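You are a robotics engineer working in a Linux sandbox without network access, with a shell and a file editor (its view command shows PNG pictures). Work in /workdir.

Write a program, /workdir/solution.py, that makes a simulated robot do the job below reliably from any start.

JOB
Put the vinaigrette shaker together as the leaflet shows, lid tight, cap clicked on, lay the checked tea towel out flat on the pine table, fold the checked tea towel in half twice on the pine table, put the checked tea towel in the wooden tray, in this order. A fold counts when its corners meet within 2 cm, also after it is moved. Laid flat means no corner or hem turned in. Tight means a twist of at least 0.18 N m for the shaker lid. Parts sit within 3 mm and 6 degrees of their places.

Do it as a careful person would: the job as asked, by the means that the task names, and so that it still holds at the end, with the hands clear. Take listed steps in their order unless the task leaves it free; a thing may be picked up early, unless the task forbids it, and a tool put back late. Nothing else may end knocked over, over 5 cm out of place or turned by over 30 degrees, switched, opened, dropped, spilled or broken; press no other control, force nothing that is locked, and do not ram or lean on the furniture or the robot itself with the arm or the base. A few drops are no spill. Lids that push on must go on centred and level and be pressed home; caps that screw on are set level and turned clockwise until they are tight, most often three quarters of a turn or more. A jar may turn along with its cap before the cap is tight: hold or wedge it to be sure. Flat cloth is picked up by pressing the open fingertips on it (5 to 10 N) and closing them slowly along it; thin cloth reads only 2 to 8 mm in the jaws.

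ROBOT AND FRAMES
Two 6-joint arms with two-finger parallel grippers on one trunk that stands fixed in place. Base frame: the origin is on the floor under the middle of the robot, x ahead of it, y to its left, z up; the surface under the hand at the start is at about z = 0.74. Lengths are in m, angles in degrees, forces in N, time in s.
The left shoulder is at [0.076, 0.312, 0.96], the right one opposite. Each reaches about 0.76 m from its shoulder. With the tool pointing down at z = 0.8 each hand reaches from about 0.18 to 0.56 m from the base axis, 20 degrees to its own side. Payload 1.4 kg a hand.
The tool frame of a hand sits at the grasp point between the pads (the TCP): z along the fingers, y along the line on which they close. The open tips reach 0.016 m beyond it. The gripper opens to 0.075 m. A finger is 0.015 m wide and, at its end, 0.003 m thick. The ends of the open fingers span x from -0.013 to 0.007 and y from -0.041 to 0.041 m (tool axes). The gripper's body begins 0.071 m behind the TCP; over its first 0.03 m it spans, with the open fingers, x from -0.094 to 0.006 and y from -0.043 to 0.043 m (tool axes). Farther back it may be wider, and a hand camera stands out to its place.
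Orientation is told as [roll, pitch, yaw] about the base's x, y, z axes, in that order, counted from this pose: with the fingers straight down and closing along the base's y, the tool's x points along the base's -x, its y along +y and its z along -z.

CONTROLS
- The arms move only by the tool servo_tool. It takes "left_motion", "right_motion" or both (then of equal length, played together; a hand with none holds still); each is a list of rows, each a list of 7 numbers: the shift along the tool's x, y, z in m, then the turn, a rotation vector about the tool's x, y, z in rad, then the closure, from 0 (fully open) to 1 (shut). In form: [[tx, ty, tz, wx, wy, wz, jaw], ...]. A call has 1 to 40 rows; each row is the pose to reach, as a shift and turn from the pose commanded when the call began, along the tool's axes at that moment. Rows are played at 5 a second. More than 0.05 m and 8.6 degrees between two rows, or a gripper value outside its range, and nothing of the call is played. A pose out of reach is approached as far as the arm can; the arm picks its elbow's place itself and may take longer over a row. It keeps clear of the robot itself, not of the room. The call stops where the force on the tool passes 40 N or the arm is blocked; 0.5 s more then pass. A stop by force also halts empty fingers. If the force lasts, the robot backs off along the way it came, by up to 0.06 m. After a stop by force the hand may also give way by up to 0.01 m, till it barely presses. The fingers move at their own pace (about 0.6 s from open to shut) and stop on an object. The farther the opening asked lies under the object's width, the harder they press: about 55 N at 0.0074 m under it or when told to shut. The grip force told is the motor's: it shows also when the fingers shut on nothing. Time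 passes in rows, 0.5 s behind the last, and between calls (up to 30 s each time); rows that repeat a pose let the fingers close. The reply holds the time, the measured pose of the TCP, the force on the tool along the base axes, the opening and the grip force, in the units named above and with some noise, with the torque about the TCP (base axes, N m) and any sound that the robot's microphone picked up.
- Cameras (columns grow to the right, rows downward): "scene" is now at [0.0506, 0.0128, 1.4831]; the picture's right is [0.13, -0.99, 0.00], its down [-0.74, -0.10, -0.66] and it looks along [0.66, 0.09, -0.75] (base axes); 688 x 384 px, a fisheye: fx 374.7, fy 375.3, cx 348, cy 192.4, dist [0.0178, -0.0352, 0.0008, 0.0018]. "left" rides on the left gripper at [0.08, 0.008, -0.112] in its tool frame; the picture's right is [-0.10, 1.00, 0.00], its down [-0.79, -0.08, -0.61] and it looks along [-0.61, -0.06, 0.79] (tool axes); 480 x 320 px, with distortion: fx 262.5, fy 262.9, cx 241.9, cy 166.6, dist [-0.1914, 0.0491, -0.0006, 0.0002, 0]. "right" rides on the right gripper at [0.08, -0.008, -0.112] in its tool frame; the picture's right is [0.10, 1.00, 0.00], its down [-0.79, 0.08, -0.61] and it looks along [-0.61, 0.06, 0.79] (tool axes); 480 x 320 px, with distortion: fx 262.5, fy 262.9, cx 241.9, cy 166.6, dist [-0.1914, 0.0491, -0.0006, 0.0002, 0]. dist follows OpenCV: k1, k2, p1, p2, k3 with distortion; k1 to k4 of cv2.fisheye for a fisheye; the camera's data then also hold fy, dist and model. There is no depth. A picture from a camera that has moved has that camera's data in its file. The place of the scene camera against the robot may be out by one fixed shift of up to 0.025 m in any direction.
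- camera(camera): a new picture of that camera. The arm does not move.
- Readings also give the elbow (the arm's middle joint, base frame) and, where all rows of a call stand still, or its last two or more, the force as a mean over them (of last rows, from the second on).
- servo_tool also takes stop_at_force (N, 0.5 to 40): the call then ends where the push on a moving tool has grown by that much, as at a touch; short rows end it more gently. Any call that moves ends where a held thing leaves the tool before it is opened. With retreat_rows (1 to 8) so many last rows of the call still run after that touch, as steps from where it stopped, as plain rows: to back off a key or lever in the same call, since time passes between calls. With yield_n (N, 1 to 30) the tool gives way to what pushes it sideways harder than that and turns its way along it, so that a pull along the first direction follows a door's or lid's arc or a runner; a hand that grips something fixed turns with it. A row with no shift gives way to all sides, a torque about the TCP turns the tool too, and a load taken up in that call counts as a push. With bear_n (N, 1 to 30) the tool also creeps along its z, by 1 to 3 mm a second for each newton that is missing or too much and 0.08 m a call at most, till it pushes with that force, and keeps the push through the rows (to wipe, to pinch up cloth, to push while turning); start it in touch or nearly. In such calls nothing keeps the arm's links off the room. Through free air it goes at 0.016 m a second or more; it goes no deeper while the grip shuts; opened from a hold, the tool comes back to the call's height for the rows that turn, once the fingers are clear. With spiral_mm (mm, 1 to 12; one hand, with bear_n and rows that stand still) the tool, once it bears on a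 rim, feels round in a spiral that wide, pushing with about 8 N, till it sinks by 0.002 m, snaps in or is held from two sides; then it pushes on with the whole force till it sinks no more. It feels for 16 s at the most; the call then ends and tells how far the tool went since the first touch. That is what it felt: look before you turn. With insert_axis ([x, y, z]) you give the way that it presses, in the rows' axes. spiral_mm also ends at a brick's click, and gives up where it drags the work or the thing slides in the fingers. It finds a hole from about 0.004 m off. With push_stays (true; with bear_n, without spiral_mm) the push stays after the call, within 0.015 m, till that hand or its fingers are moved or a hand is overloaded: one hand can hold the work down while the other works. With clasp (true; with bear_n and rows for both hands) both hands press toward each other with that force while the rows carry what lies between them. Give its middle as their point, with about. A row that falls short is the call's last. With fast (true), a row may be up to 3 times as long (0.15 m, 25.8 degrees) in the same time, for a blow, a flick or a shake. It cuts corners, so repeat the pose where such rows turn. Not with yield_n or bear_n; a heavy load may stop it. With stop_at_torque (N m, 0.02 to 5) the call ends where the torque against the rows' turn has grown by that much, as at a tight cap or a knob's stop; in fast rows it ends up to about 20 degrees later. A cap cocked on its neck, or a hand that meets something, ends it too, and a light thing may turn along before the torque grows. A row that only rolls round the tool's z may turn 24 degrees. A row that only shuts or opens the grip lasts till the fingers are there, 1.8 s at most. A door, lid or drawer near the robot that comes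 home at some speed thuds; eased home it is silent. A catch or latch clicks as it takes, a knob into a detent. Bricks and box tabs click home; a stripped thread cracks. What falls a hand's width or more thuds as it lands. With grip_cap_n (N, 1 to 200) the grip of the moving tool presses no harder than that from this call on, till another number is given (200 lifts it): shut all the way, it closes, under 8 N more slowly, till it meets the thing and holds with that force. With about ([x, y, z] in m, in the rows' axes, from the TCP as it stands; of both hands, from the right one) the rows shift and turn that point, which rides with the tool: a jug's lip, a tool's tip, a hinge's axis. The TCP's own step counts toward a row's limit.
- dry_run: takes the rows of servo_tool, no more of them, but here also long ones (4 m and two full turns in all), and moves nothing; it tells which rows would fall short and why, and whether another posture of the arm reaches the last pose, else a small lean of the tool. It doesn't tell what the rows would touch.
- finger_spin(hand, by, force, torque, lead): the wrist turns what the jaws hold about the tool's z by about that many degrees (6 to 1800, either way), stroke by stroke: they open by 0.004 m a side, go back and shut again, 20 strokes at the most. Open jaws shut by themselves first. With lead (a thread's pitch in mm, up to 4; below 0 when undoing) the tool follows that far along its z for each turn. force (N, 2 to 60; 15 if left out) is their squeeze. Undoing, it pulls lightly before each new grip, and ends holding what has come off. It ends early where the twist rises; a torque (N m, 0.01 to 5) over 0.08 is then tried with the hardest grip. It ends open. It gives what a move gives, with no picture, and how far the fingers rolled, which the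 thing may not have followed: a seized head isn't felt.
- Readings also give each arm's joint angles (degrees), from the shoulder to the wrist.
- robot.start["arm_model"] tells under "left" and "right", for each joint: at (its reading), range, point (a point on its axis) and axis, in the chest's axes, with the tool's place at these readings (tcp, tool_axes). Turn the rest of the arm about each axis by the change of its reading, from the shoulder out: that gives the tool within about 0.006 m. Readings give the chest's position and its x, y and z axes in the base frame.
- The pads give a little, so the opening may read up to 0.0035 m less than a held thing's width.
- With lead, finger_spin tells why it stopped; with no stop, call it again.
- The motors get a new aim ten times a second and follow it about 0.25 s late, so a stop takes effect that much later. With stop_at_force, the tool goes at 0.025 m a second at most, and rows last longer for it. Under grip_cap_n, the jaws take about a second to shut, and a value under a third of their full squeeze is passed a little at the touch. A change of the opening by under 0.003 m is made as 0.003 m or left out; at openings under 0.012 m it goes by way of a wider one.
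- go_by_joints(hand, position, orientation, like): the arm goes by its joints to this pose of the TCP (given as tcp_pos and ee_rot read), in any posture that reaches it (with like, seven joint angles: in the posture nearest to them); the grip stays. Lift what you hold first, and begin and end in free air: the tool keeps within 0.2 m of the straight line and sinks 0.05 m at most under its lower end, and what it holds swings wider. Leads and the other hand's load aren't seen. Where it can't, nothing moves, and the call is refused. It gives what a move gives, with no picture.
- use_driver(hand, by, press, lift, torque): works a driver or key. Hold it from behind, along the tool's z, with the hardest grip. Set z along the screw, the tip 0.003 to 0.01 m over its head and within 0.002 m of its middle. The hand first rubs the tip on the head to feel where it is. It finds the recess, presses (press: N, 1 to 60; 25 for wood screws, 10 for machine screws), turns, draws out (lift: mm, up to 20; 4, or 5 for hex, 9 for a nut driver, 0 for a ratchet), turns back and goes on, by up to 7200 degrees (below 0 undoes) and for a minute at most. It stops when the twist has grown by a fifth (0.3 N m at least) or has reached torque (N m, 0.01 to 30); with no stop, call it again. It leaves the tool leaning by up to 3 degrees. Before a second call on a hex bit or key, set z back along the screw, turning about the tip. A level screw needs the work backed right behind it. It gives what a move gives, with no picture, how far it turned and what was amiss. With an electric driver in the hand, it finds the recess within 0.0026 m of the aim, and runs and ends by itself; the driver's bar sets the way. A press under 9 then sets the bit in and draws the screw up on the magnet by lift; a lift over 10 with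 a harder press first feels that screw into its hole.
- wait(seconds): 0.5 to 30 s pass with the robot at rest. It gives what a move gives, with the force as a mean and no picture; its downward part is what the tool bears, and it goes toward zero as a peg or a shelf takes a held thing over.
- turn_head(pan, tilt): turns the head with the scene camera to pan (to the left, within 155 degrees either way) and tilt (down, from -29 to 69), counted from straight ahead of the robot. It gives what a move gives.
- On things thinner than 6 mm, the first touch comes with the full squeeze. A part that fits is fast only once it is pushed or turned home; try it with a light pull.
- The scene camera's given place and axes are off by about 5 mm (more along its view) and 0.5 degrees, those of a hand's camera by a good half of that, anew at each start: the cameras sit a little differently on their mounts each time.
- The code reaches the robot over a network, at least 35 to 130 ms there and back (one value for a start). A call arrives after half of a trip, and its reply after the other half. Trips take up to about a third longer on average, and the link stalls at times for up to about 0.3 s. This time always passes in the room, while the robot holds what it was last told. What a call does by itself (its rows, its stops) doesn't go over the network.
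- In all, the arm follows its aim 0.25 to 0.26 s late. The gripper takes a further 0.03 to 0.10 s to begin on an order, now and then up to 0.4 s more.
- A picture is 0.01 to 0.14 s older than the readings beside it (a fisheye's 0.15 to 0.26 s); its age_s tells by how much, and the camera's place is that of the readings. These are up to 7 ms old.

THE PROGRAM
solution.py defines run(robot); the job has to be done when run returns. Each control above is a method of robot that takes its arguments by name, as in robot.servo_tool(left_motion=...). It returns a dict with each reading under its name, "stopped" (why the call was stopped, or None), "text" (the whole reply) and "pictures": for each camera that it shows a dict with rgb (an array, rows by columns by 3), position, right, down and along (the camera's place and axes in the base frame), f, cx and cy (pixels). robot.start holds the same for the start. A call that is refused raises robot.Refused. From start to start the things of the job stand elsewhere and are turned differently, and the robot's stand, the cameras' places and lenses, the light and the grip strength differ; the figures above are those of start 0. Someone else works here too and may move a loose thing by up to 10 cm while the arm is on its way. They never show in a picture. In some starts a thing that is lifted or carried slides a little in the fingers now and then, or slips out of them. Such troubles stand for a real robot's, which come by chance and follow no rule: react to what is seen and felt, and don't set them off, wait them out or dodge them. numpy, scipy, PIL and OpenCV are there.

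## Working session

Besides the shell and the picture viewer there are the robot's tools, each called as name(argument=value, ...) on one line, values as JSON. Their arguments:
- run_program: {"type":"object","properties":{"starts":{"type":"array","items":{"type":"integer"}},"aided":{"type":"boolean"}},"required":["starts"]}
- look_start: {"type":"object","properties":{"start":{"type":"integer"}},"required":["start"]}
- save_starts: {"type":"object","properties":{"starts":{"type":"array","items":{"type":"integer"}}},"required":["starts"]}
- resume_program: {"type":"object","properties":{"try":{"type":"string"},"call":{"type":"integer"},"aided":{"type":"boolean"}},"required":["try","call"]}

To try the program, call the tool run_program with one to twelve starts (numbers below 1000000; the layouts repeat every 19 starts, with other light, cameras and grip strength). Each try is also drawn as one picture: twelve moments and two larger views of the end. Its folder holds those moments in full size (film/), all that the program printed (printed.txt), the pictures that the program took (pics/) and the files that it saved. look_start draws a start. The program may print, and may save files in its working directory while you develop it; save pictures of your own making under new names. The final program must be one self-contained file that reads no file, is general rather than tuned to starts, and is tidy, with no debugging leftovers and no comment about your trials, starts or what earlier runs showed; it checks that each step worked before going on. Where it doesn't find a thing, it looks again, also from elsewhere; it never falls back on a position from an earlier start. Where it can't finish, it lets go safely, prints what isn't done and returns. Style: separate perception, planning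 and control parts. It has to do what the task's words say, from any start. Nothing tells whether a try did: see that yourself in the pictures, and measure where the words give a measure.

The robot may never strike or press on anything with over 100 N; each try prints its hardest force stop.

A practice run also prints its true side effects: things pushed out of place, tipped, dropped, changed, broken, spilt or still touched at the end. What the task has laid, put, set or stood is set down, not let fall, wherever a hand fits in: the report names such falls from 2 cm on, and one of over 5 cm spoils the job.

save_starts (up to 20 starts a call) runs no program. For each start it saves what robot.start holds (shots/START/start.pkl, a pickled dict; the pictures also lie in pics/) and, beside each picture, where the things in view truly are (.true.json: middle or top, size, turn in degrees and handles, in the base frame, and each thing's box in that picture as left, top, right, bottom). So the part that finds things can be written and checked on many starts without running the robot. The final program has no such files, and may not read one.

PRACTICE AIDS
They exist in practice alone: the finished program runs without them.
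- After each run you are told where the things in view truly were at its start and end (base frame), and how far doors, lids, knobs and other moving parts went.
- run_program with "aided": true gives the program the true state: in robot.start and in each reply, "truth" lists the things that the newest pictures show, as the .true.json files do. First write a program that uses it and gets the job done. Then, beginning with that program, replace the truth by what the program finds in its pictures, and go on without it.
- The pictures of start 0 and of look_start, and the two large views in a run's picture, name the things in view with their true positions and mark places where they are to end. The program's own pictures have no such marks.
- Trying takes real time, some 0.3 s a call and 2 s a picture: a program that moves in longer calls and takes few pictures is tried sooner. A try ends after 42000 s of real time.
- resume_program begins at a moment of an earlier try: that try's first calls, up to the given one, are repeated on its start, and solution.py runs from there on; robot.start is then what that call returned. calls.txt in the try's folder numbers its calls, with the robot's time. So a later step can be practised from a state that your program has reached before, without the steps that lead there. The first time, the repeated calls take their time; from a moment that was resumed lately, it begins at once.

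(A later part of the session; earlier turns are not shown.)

```bash
cd /workdir/dev; python3 v9.py 051_start62:418:445 3 1.0 s; python3 - <<'EOF'
from env import *
L=load_log('051_start62')
arms,se,_=unplain(pickle.loads(L['states']['fold2'][1])); a=arms[1]
for k,(n,_,r) in enumerate(L['calls'][:16]):
    if 'right_tcp_pos' in r: a.read(r); print(417+k,fingertips(a),a.force,a.opening,rotvec_of(a.pose.R@FINGERS_DOWN.T))
EOF
```

```text
[419, 431, 433, 442, 445]
418 [ 0.41  -0.12   0.807] [ 0.19 -0.05  1.07] 0.075 [-0.154 -1.344 -9.339]
420 [ 0.409 -0.126  0.766] [-0.39  0.37  1.27] 0.0418 [10.008 -0.955 -9.584]
421 [ 0.406 -0.122  0.767] [-0.03 -0.31  1.07] 0.0418 [10.212 -1.14  -9.468]
422 [ 0.407 -0.124  0.764] [ 0.59 -0.26  1.01] 0.0418 [ 10.026  -1.072 -10.076]
423 [ 0.406 -0.124  0.766] [ 0.   -0.16  1.52] 0.0418 [10.326 -0.979 -9.878]
424 [ 0.408 -0.125  0.763] [ 0.33 -0.69  1.12] 0.0418 [ 9.829 -0.857 -9.892]
425 [ 0.407 -0.128  0.763] [ 0.74 -0.21  0.89] 0.0418 [ 9.725 -0.863 -9.993]
426 [ 0.408 -0.124  0.766] [ 0.4  -0.47  1.03] 0.0418 [10.192 -1.251 -9.462]
427 [ 0.405 -0.124  0.749] [ 0.3  -1.17  4.02] 0.042 [ 9.95  -0.446 -9.616]
428 [ 0.405 -0.125  0.749] [ 1.37 -1.71  8.46] 0.0418 [ 9.948 -0.447 -9.616]
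429 [ 0.412 -0.113  0.747] [-2.49 -2.75  4.58] 0.0018 [  8.308  -0.801 -10.008]
430 [ 0.42  -0.107  0.769] [ 0.04 -0.52 -1.26] 0.0018 [ 9.225 -2.229 -9.916]
432 [ 0.42  -0.106  0.77 ] [ 0.32 -0.37 -1.54] 0.0018 [ 9.32  -2.332 -9.908]
```

View /workdir/view/a.png

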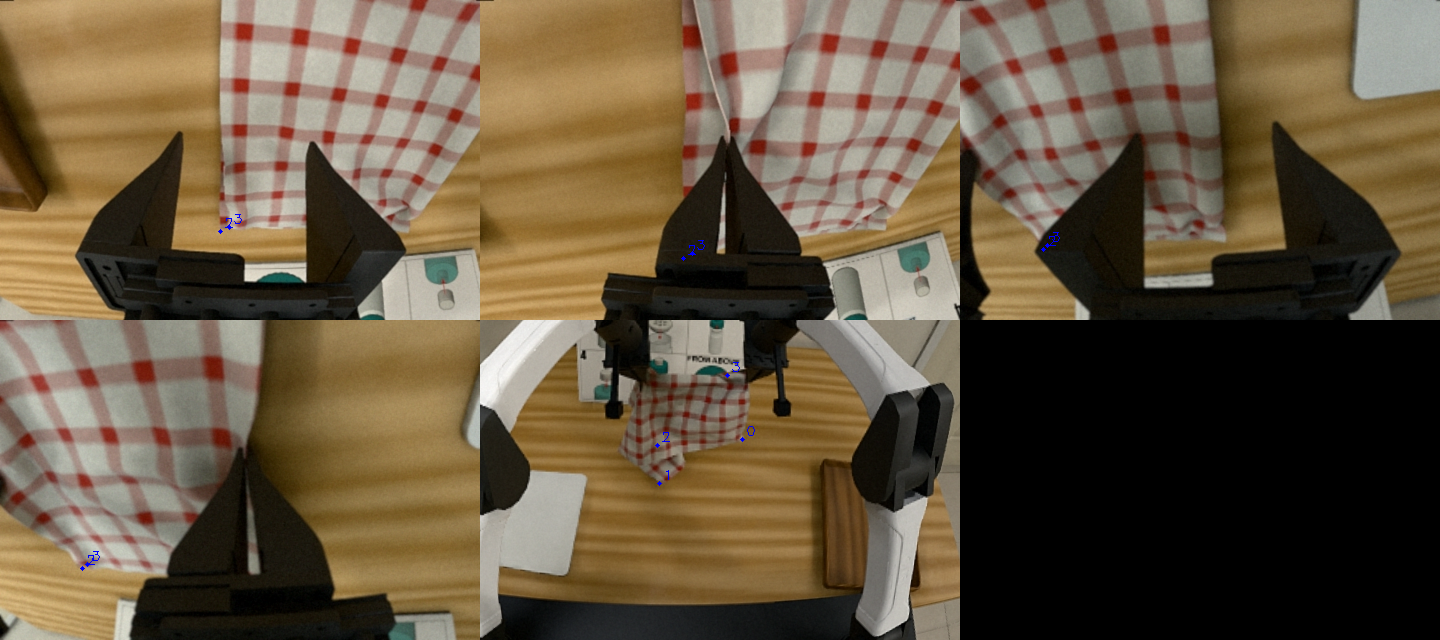

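```bash
cd /workdir/dev; cat >> xk.py <<'EOF'
def test(job,a,point,yaw,gap,force,rows,name,roll=0,u=None,pitch=0):
    rig=job.rig; pose=tips_at(at_height(point,TABLE),tool_axes(yaw,pitch))
    if roll: pose=pose.turned(rotation(np.cross(u,UP)*roll),pose.to_base(TIPS)).raised(gap/2*math.sin(math.radians(roll)))
    rig.travel(a,pose.raised(0.04),height=0.8,hold=0,gap=gap,grip_cap_n=200); c0=C(); pose=job.press_on(a,pose,gap,force,0.004); f=a.force[2]
    with contextlib.suppress(Dropped): rig.grip([a],0,rows=rows,hold=3)
    o=a.opening; rig.straight({a:pose.raised(0.025)},pace=0.01); rig.look(a); trace(name,'open',o,a.opening,'f',f,'sag',job.sag[a],mm(C()-c0),level=0)
    rig.straight({a:pose.raised(0.003)},pace=0.01,hold=0); rig.grip([a],gap,rows=3,hold=1); rig.straight({a:pose.raised(0.04)},hold=0); rig.look(a)
def tests(job):
    L,R=job.rig.arms; S=Sheet(job.survey(),-10); w,h=S.size/2; y=S.yaw
    test(job,R,S.at(-w+0.014,-h+0.014),y+45,0.06,8,8,'astride near')
    test(job,R,S.at(w-0.07,-h+0.005),y,0.06,8,8,'across sym')
    test(job,L,S.at(-0.03,0.03),y,0.075,10,16,'top wide slow')
    test(job,L,S.at(0.08,0.07),y,0.06,20,8,'top hard')
EOF
./mk.sh xk.py 050_start62 fold1 'tests(job)'
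```

```text
resume 050_start62 call 416
```

resume_program(try="050_start62", call=416, aided=true)

```text
start 62: the program ran to its end; ended at 911 s after 13 calls; force stops 0; side effects: none; picture: runs/052_start62/film.png
truly, at the start (base frame, m): vinaigrette shaker middle [0.567, 0.199, 0.767], turned 81.0 degrees; strainer insert middle [0.406, 0.342, 0.754], turned -126.0 degrees; shaker lid middle [0.308, 0.396, 0.764], turned -136.0 degrees; spout cap middle [0.326, 0.236, 0.755], turned -21.0 degrees; checked tea towel middle [0.373, -0.029, 0.764], its own corners [[0.402, -0.084, 0.741], [0.246, 0.004, 0.741], [0.295, -0.092, 0.743], [0.57, -0.007, 0.741]], 16% lying open; pine table top [0.535, -0.05, 0.74], turned -90.0 degrees; linen tray top [0.336, -0.437, 0.745], turned -99.0 degrees; prep board middle [0.36, 0.296, 0.743], turned -94.0 degrees
truly, at the end (base frame, m): vinaigrette shaker middle [0.387, 0.424, 0.8], turned 4.0 degrees; shaker lid middle [0.387, 0.424, 0.862], turned 98.0 degrees; spout cap middle [0.387, 0.424, 0.878], turned 9.0 degrees; checked tea towel middle [0.411, -0.017, 0.744], its own corners [[0.224, -0.115, 0.761], [0.228, -0.109, 0.744], [0.568, -0.157, 0.749], [0.555, -0.152, 0.744]], 47% lying open; pine table top [0.535, -0.05, 0.74], turned -90.0 degrees; wooden tray middle [0.336, -0.437, 0.755], turned -99.0 degrees; prep board middle [0.36, 0.296, 0.743], turned -94.0 degrees
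[425] astride near open 0.0356 0.0024 f 8.65 sag 0.008226 [[6, 6, 46], [5, -1, 3], [-1, 0, 0], [-9, -5, -2]]
[429] ile "solution.py", line 1850, in travel
    self.follow({arm: [overhead(arm, pose, height), pose]}, **options)
    ~~~~~~~~~~~^^^^^^^^^^^^^^^^^^^^^^^^^^^^^^^^^^^^^^^^^^^^^^^^^^^^^^^
  File "solution.py", line 1780, in follow
    raise Trouble(f"a pose is out of the {arm.name} arm's reach")
<run_path>.Trouble: a pose is out of the right arm's reach

real 51 calls 429
```

```bash
cd /workdir/dev; grep -n ">" ../runs/052_start62/trace.txt | cut -c1-300 | head -3; python3 - <<'EOF'
from ed import *
f='/workdir/dev/xk.py'
sub(f,"""    with contextlib.suppress(Dropped): rig.grip([a],0,rows=rows,hold=3)
    o=""","""    for _ in range(3):
        with contextlib.suppress(Dropped): rig.grip([a],0,rows=rows,hold=3); break
        a.gap=a.opening; trace('again',a.opening,a.force,level=0)
    o=""")
sub(f,"S.at(w-0.07,-h+0.005),y,0.06,8,8,'across sym')","S.at(0.03,-h+0.005),y,0.06,8,8,'across sym')")
sub(f,"S.at(0.08,0.07),y,0.06,20","S.at(0.07,0.06),y,0.06,20")
EOF
./mk.sh xk.py 050_start62 fold1 'tests(job)'
```

```text
4:[423]    > stopped in row 3 (right hand): the held thing left the tool; the commanded pose is now the measured one
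11:<run_path>.Trouble: a pose is out of the right arm's reach
resume 050_start62 call 416
```

resume_program(try="050_start62", call=416, aided=true)

```text
start 62: the program ran to its end; ended at 974 s after 40 calls; force stops 0; side effects: none; picture: runs/053_start62/film.png
truly, at the start (base frame, m): vinaigrette shaker middle [0.567, 0.199, 0.767], turned 81.0 degrees; strainer insert middle [0.406, 0.342, 0.754], turned -126.0 degrees; shaker lid middle [0.308, 0.396, 0.764], turned -136.0 degrees; spout cap middle [0.326, 0.236, 0.755], turned -21.0 degrees; checked tea towel middle [0.373, -0.029, 0.764], its own corners [[0.402, -0.084, 0.741], [0.246, 0.004, 0.741], [0.295, -0.092, 0.743], [0.57, -0.007, 0.741]], 16% lying open; pine table top [0.535, -0.05, 0.74], turned -90.0 degrees; linen tray top [0.336, -0.437, 0.745], turned -99.0 degrees; prep board middle [0.36, 0.296, 0.743], turned -94.0 degrees
truly, at the end (base frame, m): vinaigrette shaker middle [0.387, 0.424, 0.8], turned 4.0 degrees; shaker lid middle [0.387, 0.424, 0.862], turned 98.0 degrees; spout cap middle [0.387, 0.424, 0.878], turned 9.0 degrees; checked tea towel middle [0.408, -0.022, 0.745], its own corners [[0.217, -0.105, 0.759], [0.226, -0.095, 0.749], [0.56, -0.162, 0.75], [0.535, -0.172, 0.741]], 45% lying open; pine table top [0.535, -0.05, 0.74], turned -90.0 degrees; prep board middle [0.36, 0.296, 0.743], turned -94.0 degrees; wooden tray middle [0.336, -0.437, 0.755], turned -99.0 degrees; shaker leaflet middle [0.772, 0.039, 0.873], turned -96.0 degrees
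[422] again 0.0462 [ 1.16 -1.21  8.27]
[425] astride near open 0.0022 0.0022 f 8.11 sag 0.00828 [[4, 4, 46], [12, 4, 32], [-1, 0, 0], [-15, -7, -2]]
[437] across sym open 0.008 0.0022 f 9.53 sag 0.005497 [[0, -15, -4], [-5, -8, -1], [-4, -16, 1], [-16, -25, 0]]
[452] top wide slow open 0.004 0.0038 f 13.18 sag -0.0002026 [[16, 26, 0], [14, 26, 1], [-12, 10, -1], [-13, 11, 0]]
[456] File "solution.py", line 1850, in travel
    self.follow({arm: [overhead(arm, pose, height), pose]}, **options)
    ~~~~~~~~~~~^^^^^^^^^^^^^^^^^^^^^^^^^^^^^^^^^^^^^^^^^^^^^^^^^^^^^^^
  File "solution.py", line 1780, in follow
    raise Trouble(f"a pose is out of the {arm.name} arm's reach")
<run_path>.Trouble: a pose is out of the left arm's reach

real 190 calls 456
```

```bash
cd /workdir/dev; python3 - <<'EOF'
from ed import *
f='/workdir/dev/xk.py'
cut(f,"def tuck(","def fold1(","""def shut(job,arms,rows):
    for _ in range(4):
        with contextlib.suppress(Dropped): job.rig.grip(arms,0,rows=rows,hold=3); break
        for a in arms: a.gap=a.opening
        trace('again',[a.opening for a in arms],level=0)
def tuck(job,a,pose,gap,line,force=8,rows=8):
    c0=C(); pose=job.press_on(a,pose,gap,force,0.0012); f=a.force[2]; shut(job,[a],rows); o=a.opening
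    job.grips[a]=wrap(yaw_of(pose)-line); job.rig.straight({a:pose.raised(0.004)},pace=0.01); job.rig.look(a); trace('tuck',a.name,'f',f,'open',o,a.opening,mm((C()-c0)[:,:2]),level=0)
""")
cut(f,"def fold2(","def test(","""def fold2(job,bias=0.004,gap=0.045,force=13,rows=14,inset=0.02):
    rig=job.rig; L,R=rig.arms; S=Sheet(job.survey(),-10); trace('sheet',mm(S.size),level=0); h=S.size[1]/2
    pts={L:S.at(bias,h-0.016),R:S.at(bias,-h+inset)}; line=bearing(pts[L]-pts[R]); length=0.485*S.size[0]
    tuck(job,R,aim(job,R,S,pts[R],along(line),gap),gap,line,force,rows)
    job.carry({R:[(R.target.to_base(TIPS)+UP*0.002,None)]},lean=30)
    tuck(job,L,aim(job,L,S,pts[L],along(line),gap),gap,line,force,rows)
    mid,span=held(job)
    pair(job,[(mid,TABLE+0.03,line),(mid,TABLE+0.1,line),(mid,TABLE+length+0.045,line)],span,hold=0,pace=0.018)
    lay(job,vec(0.39,-0.04,0),180,length,span,90); away(job,'fold2')
""")
EOF
./mk.sh xk.py 050_start62 fold1 'fold2(job)'; python3 fk.py 050_start62 fold1 | cut -c1-120 | grep "guard\|shift\|rows\|\['"
```

```text
resume 050_start62 call 416
[0] shift [0, 0, 0] 80 0
[0] shift [0, 0, 0] -100 0
1.4195237159729004 ['(30,) 0.4049', '(0, 30) 0.03796', '(0, 30) 0.0473', '(0, 30) 0.03202']
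rows 258
```

resume_program(try="050_start62", call=416, aided=true)

```text
start 62: the program ran to its end; ended at 976 s after 34 calls; force stops 0; side effects: none; picture: runs/054_start62/film.png
truly, at the start (base frame, m): vinaigrette shaker middle [0.567, 0.199, 0.767], turned 81.0 degrees; strainer insert middle [0.406, 0.342, 0.754], turned -126.0 degrees; shaker lid middle [0.308, 0.396, 0.764], turned -136.0 degrees; spout cap middle [0.326, 0.236, 0.755], turned -21.0 degrees; checked tea towel middle [0.373, -0.029, 0.764], its own corners [[0.402, -0.084, 0.741], [0.246, 0.004, 0.741], [0.295, -0.092, 0.743], [0.57, -0.007, 0.741]], 16% lying open; pine table top [0.535, -0.05, 0.74], turned -90.0 degrees; linen tray top [0.336, -0.437, 0.745], turned -99.0 degrees; prep board middle [0.36, 0.296, 0.743], turned -94.0 degrees
truly, at the end (base frame, m): vinaigrette shaker middle [0.387, 0.424, 0.8], turned 4.0 degrees; shaker lid middle [0.387, 0.424, 0.862], turned 98.0 degrees; spout cap middle [0.387, 0.424, 0.878], turned 9.0 degrees; checked tea towel middle [0.388, -0.042, 0.745], its own corners [[0.474, -0.165, 0.743], [0.479, -0.159, 0.741], [0.481, -0.149, 0.758], [0.457, -0.154, 0.747]], 26% lying open; pine table top [0.535, -0.05, 0.74], turned -90.0 degrees; linen tray top [0.336, -0.437, 0.745], turned -99.0 degrees; wooden tray middle [0.336, -0.437, 0.755], turned -99.0 degrees; prep board middle [0.36, 0.296, 0.743], turned -94.0 degrees
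[417] sheet [371, 251]
[419] shift [-2, 1, 0] 80 0
[427] tuck right f 15.21 open 0.0048 0.0046 [[17, -15], [16, -14], [-17, -9], [-31, -14]]
[430] shift None -100 0
[440] tuck left f 13.32 open 0.002 0.002 [[1, 6], [2, 4], [8, 12], [7, 10]]
[440] open 0.002 0.0044 span 0.2091
[443] hang c1-c0 [5, 5, 2] c2-c3 [8, 0, -26] c3-c0 [24, 18, 28] max 41 open 0.07 top 0.993 [58, 60, 60, 86]
[445] laid c1-c0 [5, 6, -2] c2-c3 [25, 5, 9] c3-c0 [-17, 11, 5] max 27 open 0.25 top 0.781
[450] fold2 c1-c0 [5, 6, -2] c2-c3 [24, 5, 11] c3-c0 [-17, 11, 4] max 27 open 0.26 top 0.78
real 238 calls 450
```

```bash
cd /workdir/dev; python3 v9.py 054_start62:419:450 3 1.0 s
```

```text
[419, 427, 430, 440, 443, 445, 450]
```

View /workdir/view/a.png

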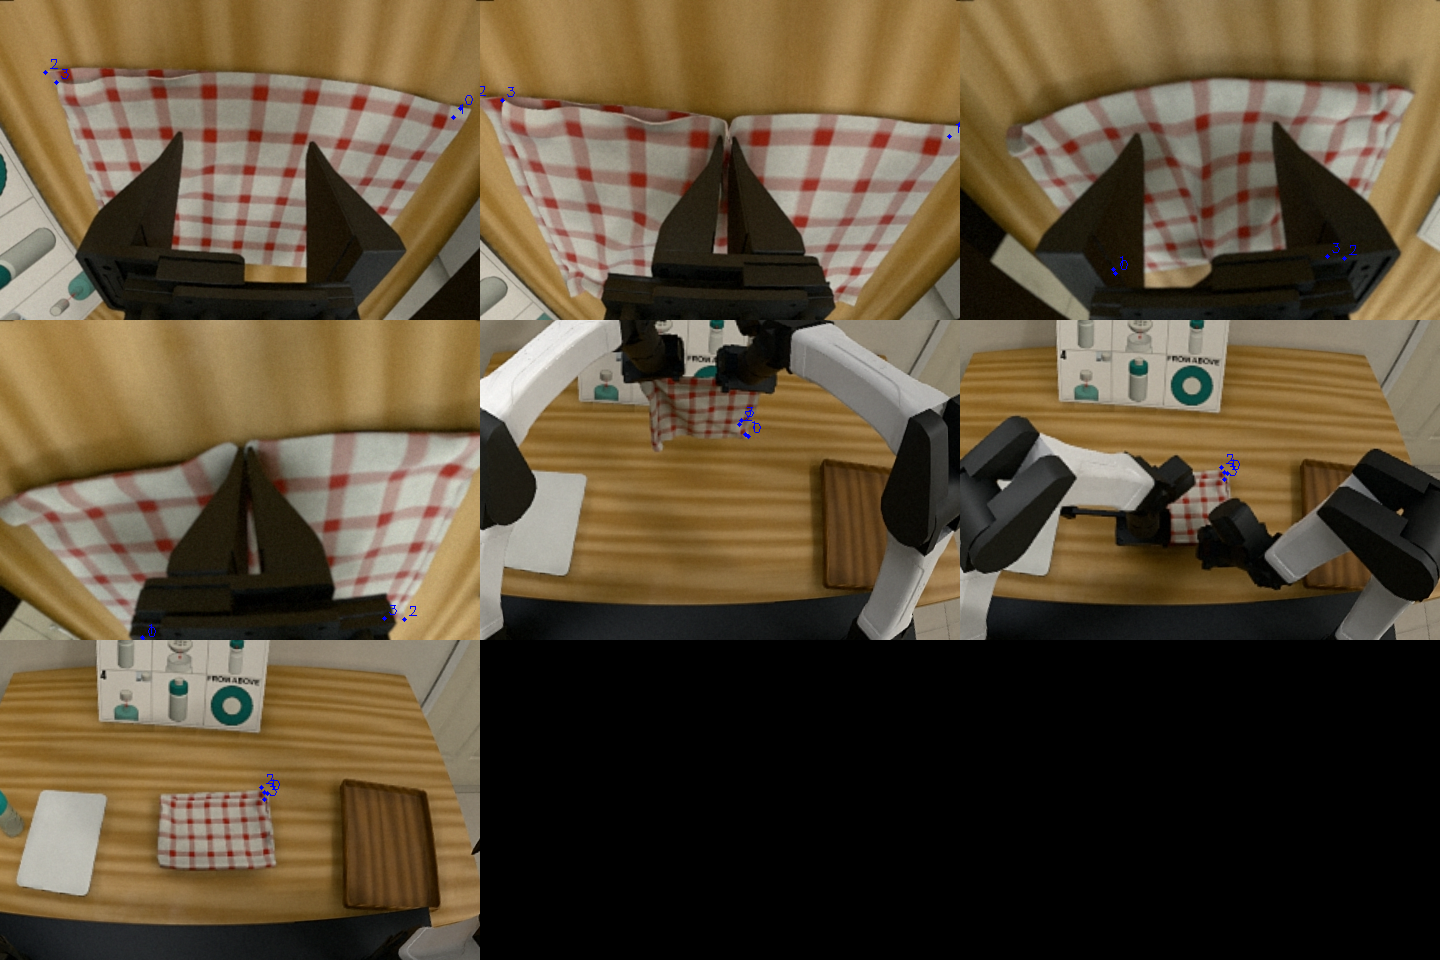

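```bash
cd /workdir/dev; cat >> xk.py <<'EOF'
def regrip(job,a,sheet,point,u,line,depth=0.024,spare=0.014,force=7):
    rig=job.rig; gap=depth+spare; c0=C()
    pose=aim(job,a,sheet,point+u*(depth-spare)/2,along(line),gap); pose=job.press_on(a,pose,gap,force,0.002); push=a.load
    try: rig.follow({a:[a.target.shifted(u*gap/2)]},least=8,gap=0,push={a:push},hold=3)
    except Dropped: trace('dropped',level=0); a.gap=a.opening; shut(job,[a],4)
    o=a.opening; rig.straight({a:replace(a.pose,R=pose.R).raised(0.004)},pace=0.01); job.grips[a]=wrap(yaw_of(pose)-line); job.check_grips(); rig.look(a)
    trace('regrip',a.name,mm(a.pose.p-pose.p),o,a.opening,'sag',job.sag[a],mm((C()-c0)[:,:2]),level=0)
def shift(job,centre,line2=90,floor=TABLE,name='moved'):
    rig=job.rig; L,R=rig.arms; S=Sheet(job.survey(),0); trace('sheet',mm(S.size),level=0); w,h=S.size/2
    pts={a:S.at(-w,a.side*(h-0.018)) for a in rig.arms}; line=bearing(pts[L]-pts[R]); length=0.97*S.size[0]-0.012; u=heading(S.yaw)
    regrip(job,R,S,pts[R],u,line); job.carry({R:[(R.target.to_base(TIPS)+UP*0.002,None)]},lean=30); regrip(job,L,S,pts[L],u,line); mid,span=held(job)
    pair(job,[(mid+u*0.01,TABLE+0.03,line),(mid+u*0.04,TABLE+0.1,line),(mid+u*0.1,TABLE+length+0.045,line)],span,hold=0,pace=0.018)
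    lay(job,centre,line2+90,length,span,line2,floor); away(job,name)
def side(job):
    rig=job.rig; R=rig.right; c=C().mean(0); rig.travel(R,holding(R,vec(c[0]-0.07,c[1]-0.05,0.785),90,35),hold=3,gap=WIDEST); rig.look(R); job.withdraw(R)
EOF
./mk.sh xk.py 050_start62 fold1 'fold2(job,force=21); side(job); shift(job,vec(0.39,-0.04,0))'
```

```text
resume 050_start62 call 416
```

resume_program(try="050_start62", call=416, aided=true)

```text
start 62: the program ran to its end; ended at 1032 s after 60 calls; force stops 0; side effects: checked towel is still touched; picture: runs/055_start62/film.png
truly, at the start (base frame, m): vinaigrette shaker middle [0.567, 0.199, 0.767], turned 81.0 degrees; strainer insert middle [0.406, 0.342, 0.754], turned -126.0 degrees; shaker lid middle [0.308, 0.396, 0.764], turned -136.0 degrees; spout cap middle [0.326, 0.236, 0.755], turned -21.0 degrees; checked tea towel middle [0.373, -0.029, 0.764], its own corners [[0.402, -0.084, 0.741], [0.246, 0.004, 0.741], [0.295, -0.092, 0.743], [0.57, -0.007, 0.741]], 16% lying open; pine table top [0.535, -0.05, 0.74], turned -90.0 degrees; linen tray top [0.336, -0.437, 0.745], turned -99.0 degrees; prep board middle [0.36, 0.296, 0.743], turned -94.0 degrees
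truly, at the end (base frame, m): checked tea towel middle [0.416, 0.008, 0.749], its own corners [[0.481, -0.164, 0.745], [0.404, 0.013, 0.741], [0.554, 0.056, 0.748], [0.447, -0.179, 0.741]], 35% lying open; pine table top [0.535, -0.05, 0.74], turned -90.0 degrees; prep board middle [0.36, 0.296, 0.743], turned -94.0 degrees; wooden tray middle [0.336, -0.437, 0.755], turned -99.0 degrees; shaker leaflet middle [0.772, 0.039, 0.873], turned -96.0 degrees
[417] sheet [371, 251]
[419] shift [-3, 1, 0] 80 0
[428] tuck right f 21.01 open 0.0028 0.0026 [[8, -10], [8, -10], [-17, -11], [-30, -16]]
[431] shift [-4, -7, 0] -100 0
[444] tuck left f 22.92 open 0.0022 0.0022 [[1, 10], [2, 8], [10, 13], [9, 11]]
[444] open 0.0022 0.0026 span 0.2005
[447] hang c1-c0 [-114, 153, -28] c2-c3 [-19, 211, -71] c3-c0 [30, -18, 43] max 235 open 0.15 top 0.988 [41, 13, 13, 84]
[449] laid c1-c0 [-80, 160, -4] c2-c3 [99, 215, 6] c3-c0 [-29, -11, -4] max 237 open 0.34 top 0.793
[454] fold2 c1-c0 [-81, 161, -3] c2-c3 [98, 215, 7] c3-c0 [-29, -11, -3] max 236 open 0.35 top 0.791
[459] sheet [233, 314]
[461] shift [-1, 1, 0] 85 0
[467] regrip right [22, -12, 7] 0.0024 0.0024 sag 0.009096 [[3, -4], [0, 0], [0, 0], [2, -4]]
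[470] shift None -95 0
[476] e); job.check_grips(); rig.look(a)
                                                                                                                           ~~~~~~~~~~~~~~~^^
  File "solution.py", line 2310, in check_grips
    raise Dropped(f"the {arm.name} hand has no hold on the towel")
<run_path>.Dropped: the left hand has no hold on the towel

real 391 calls 476
```

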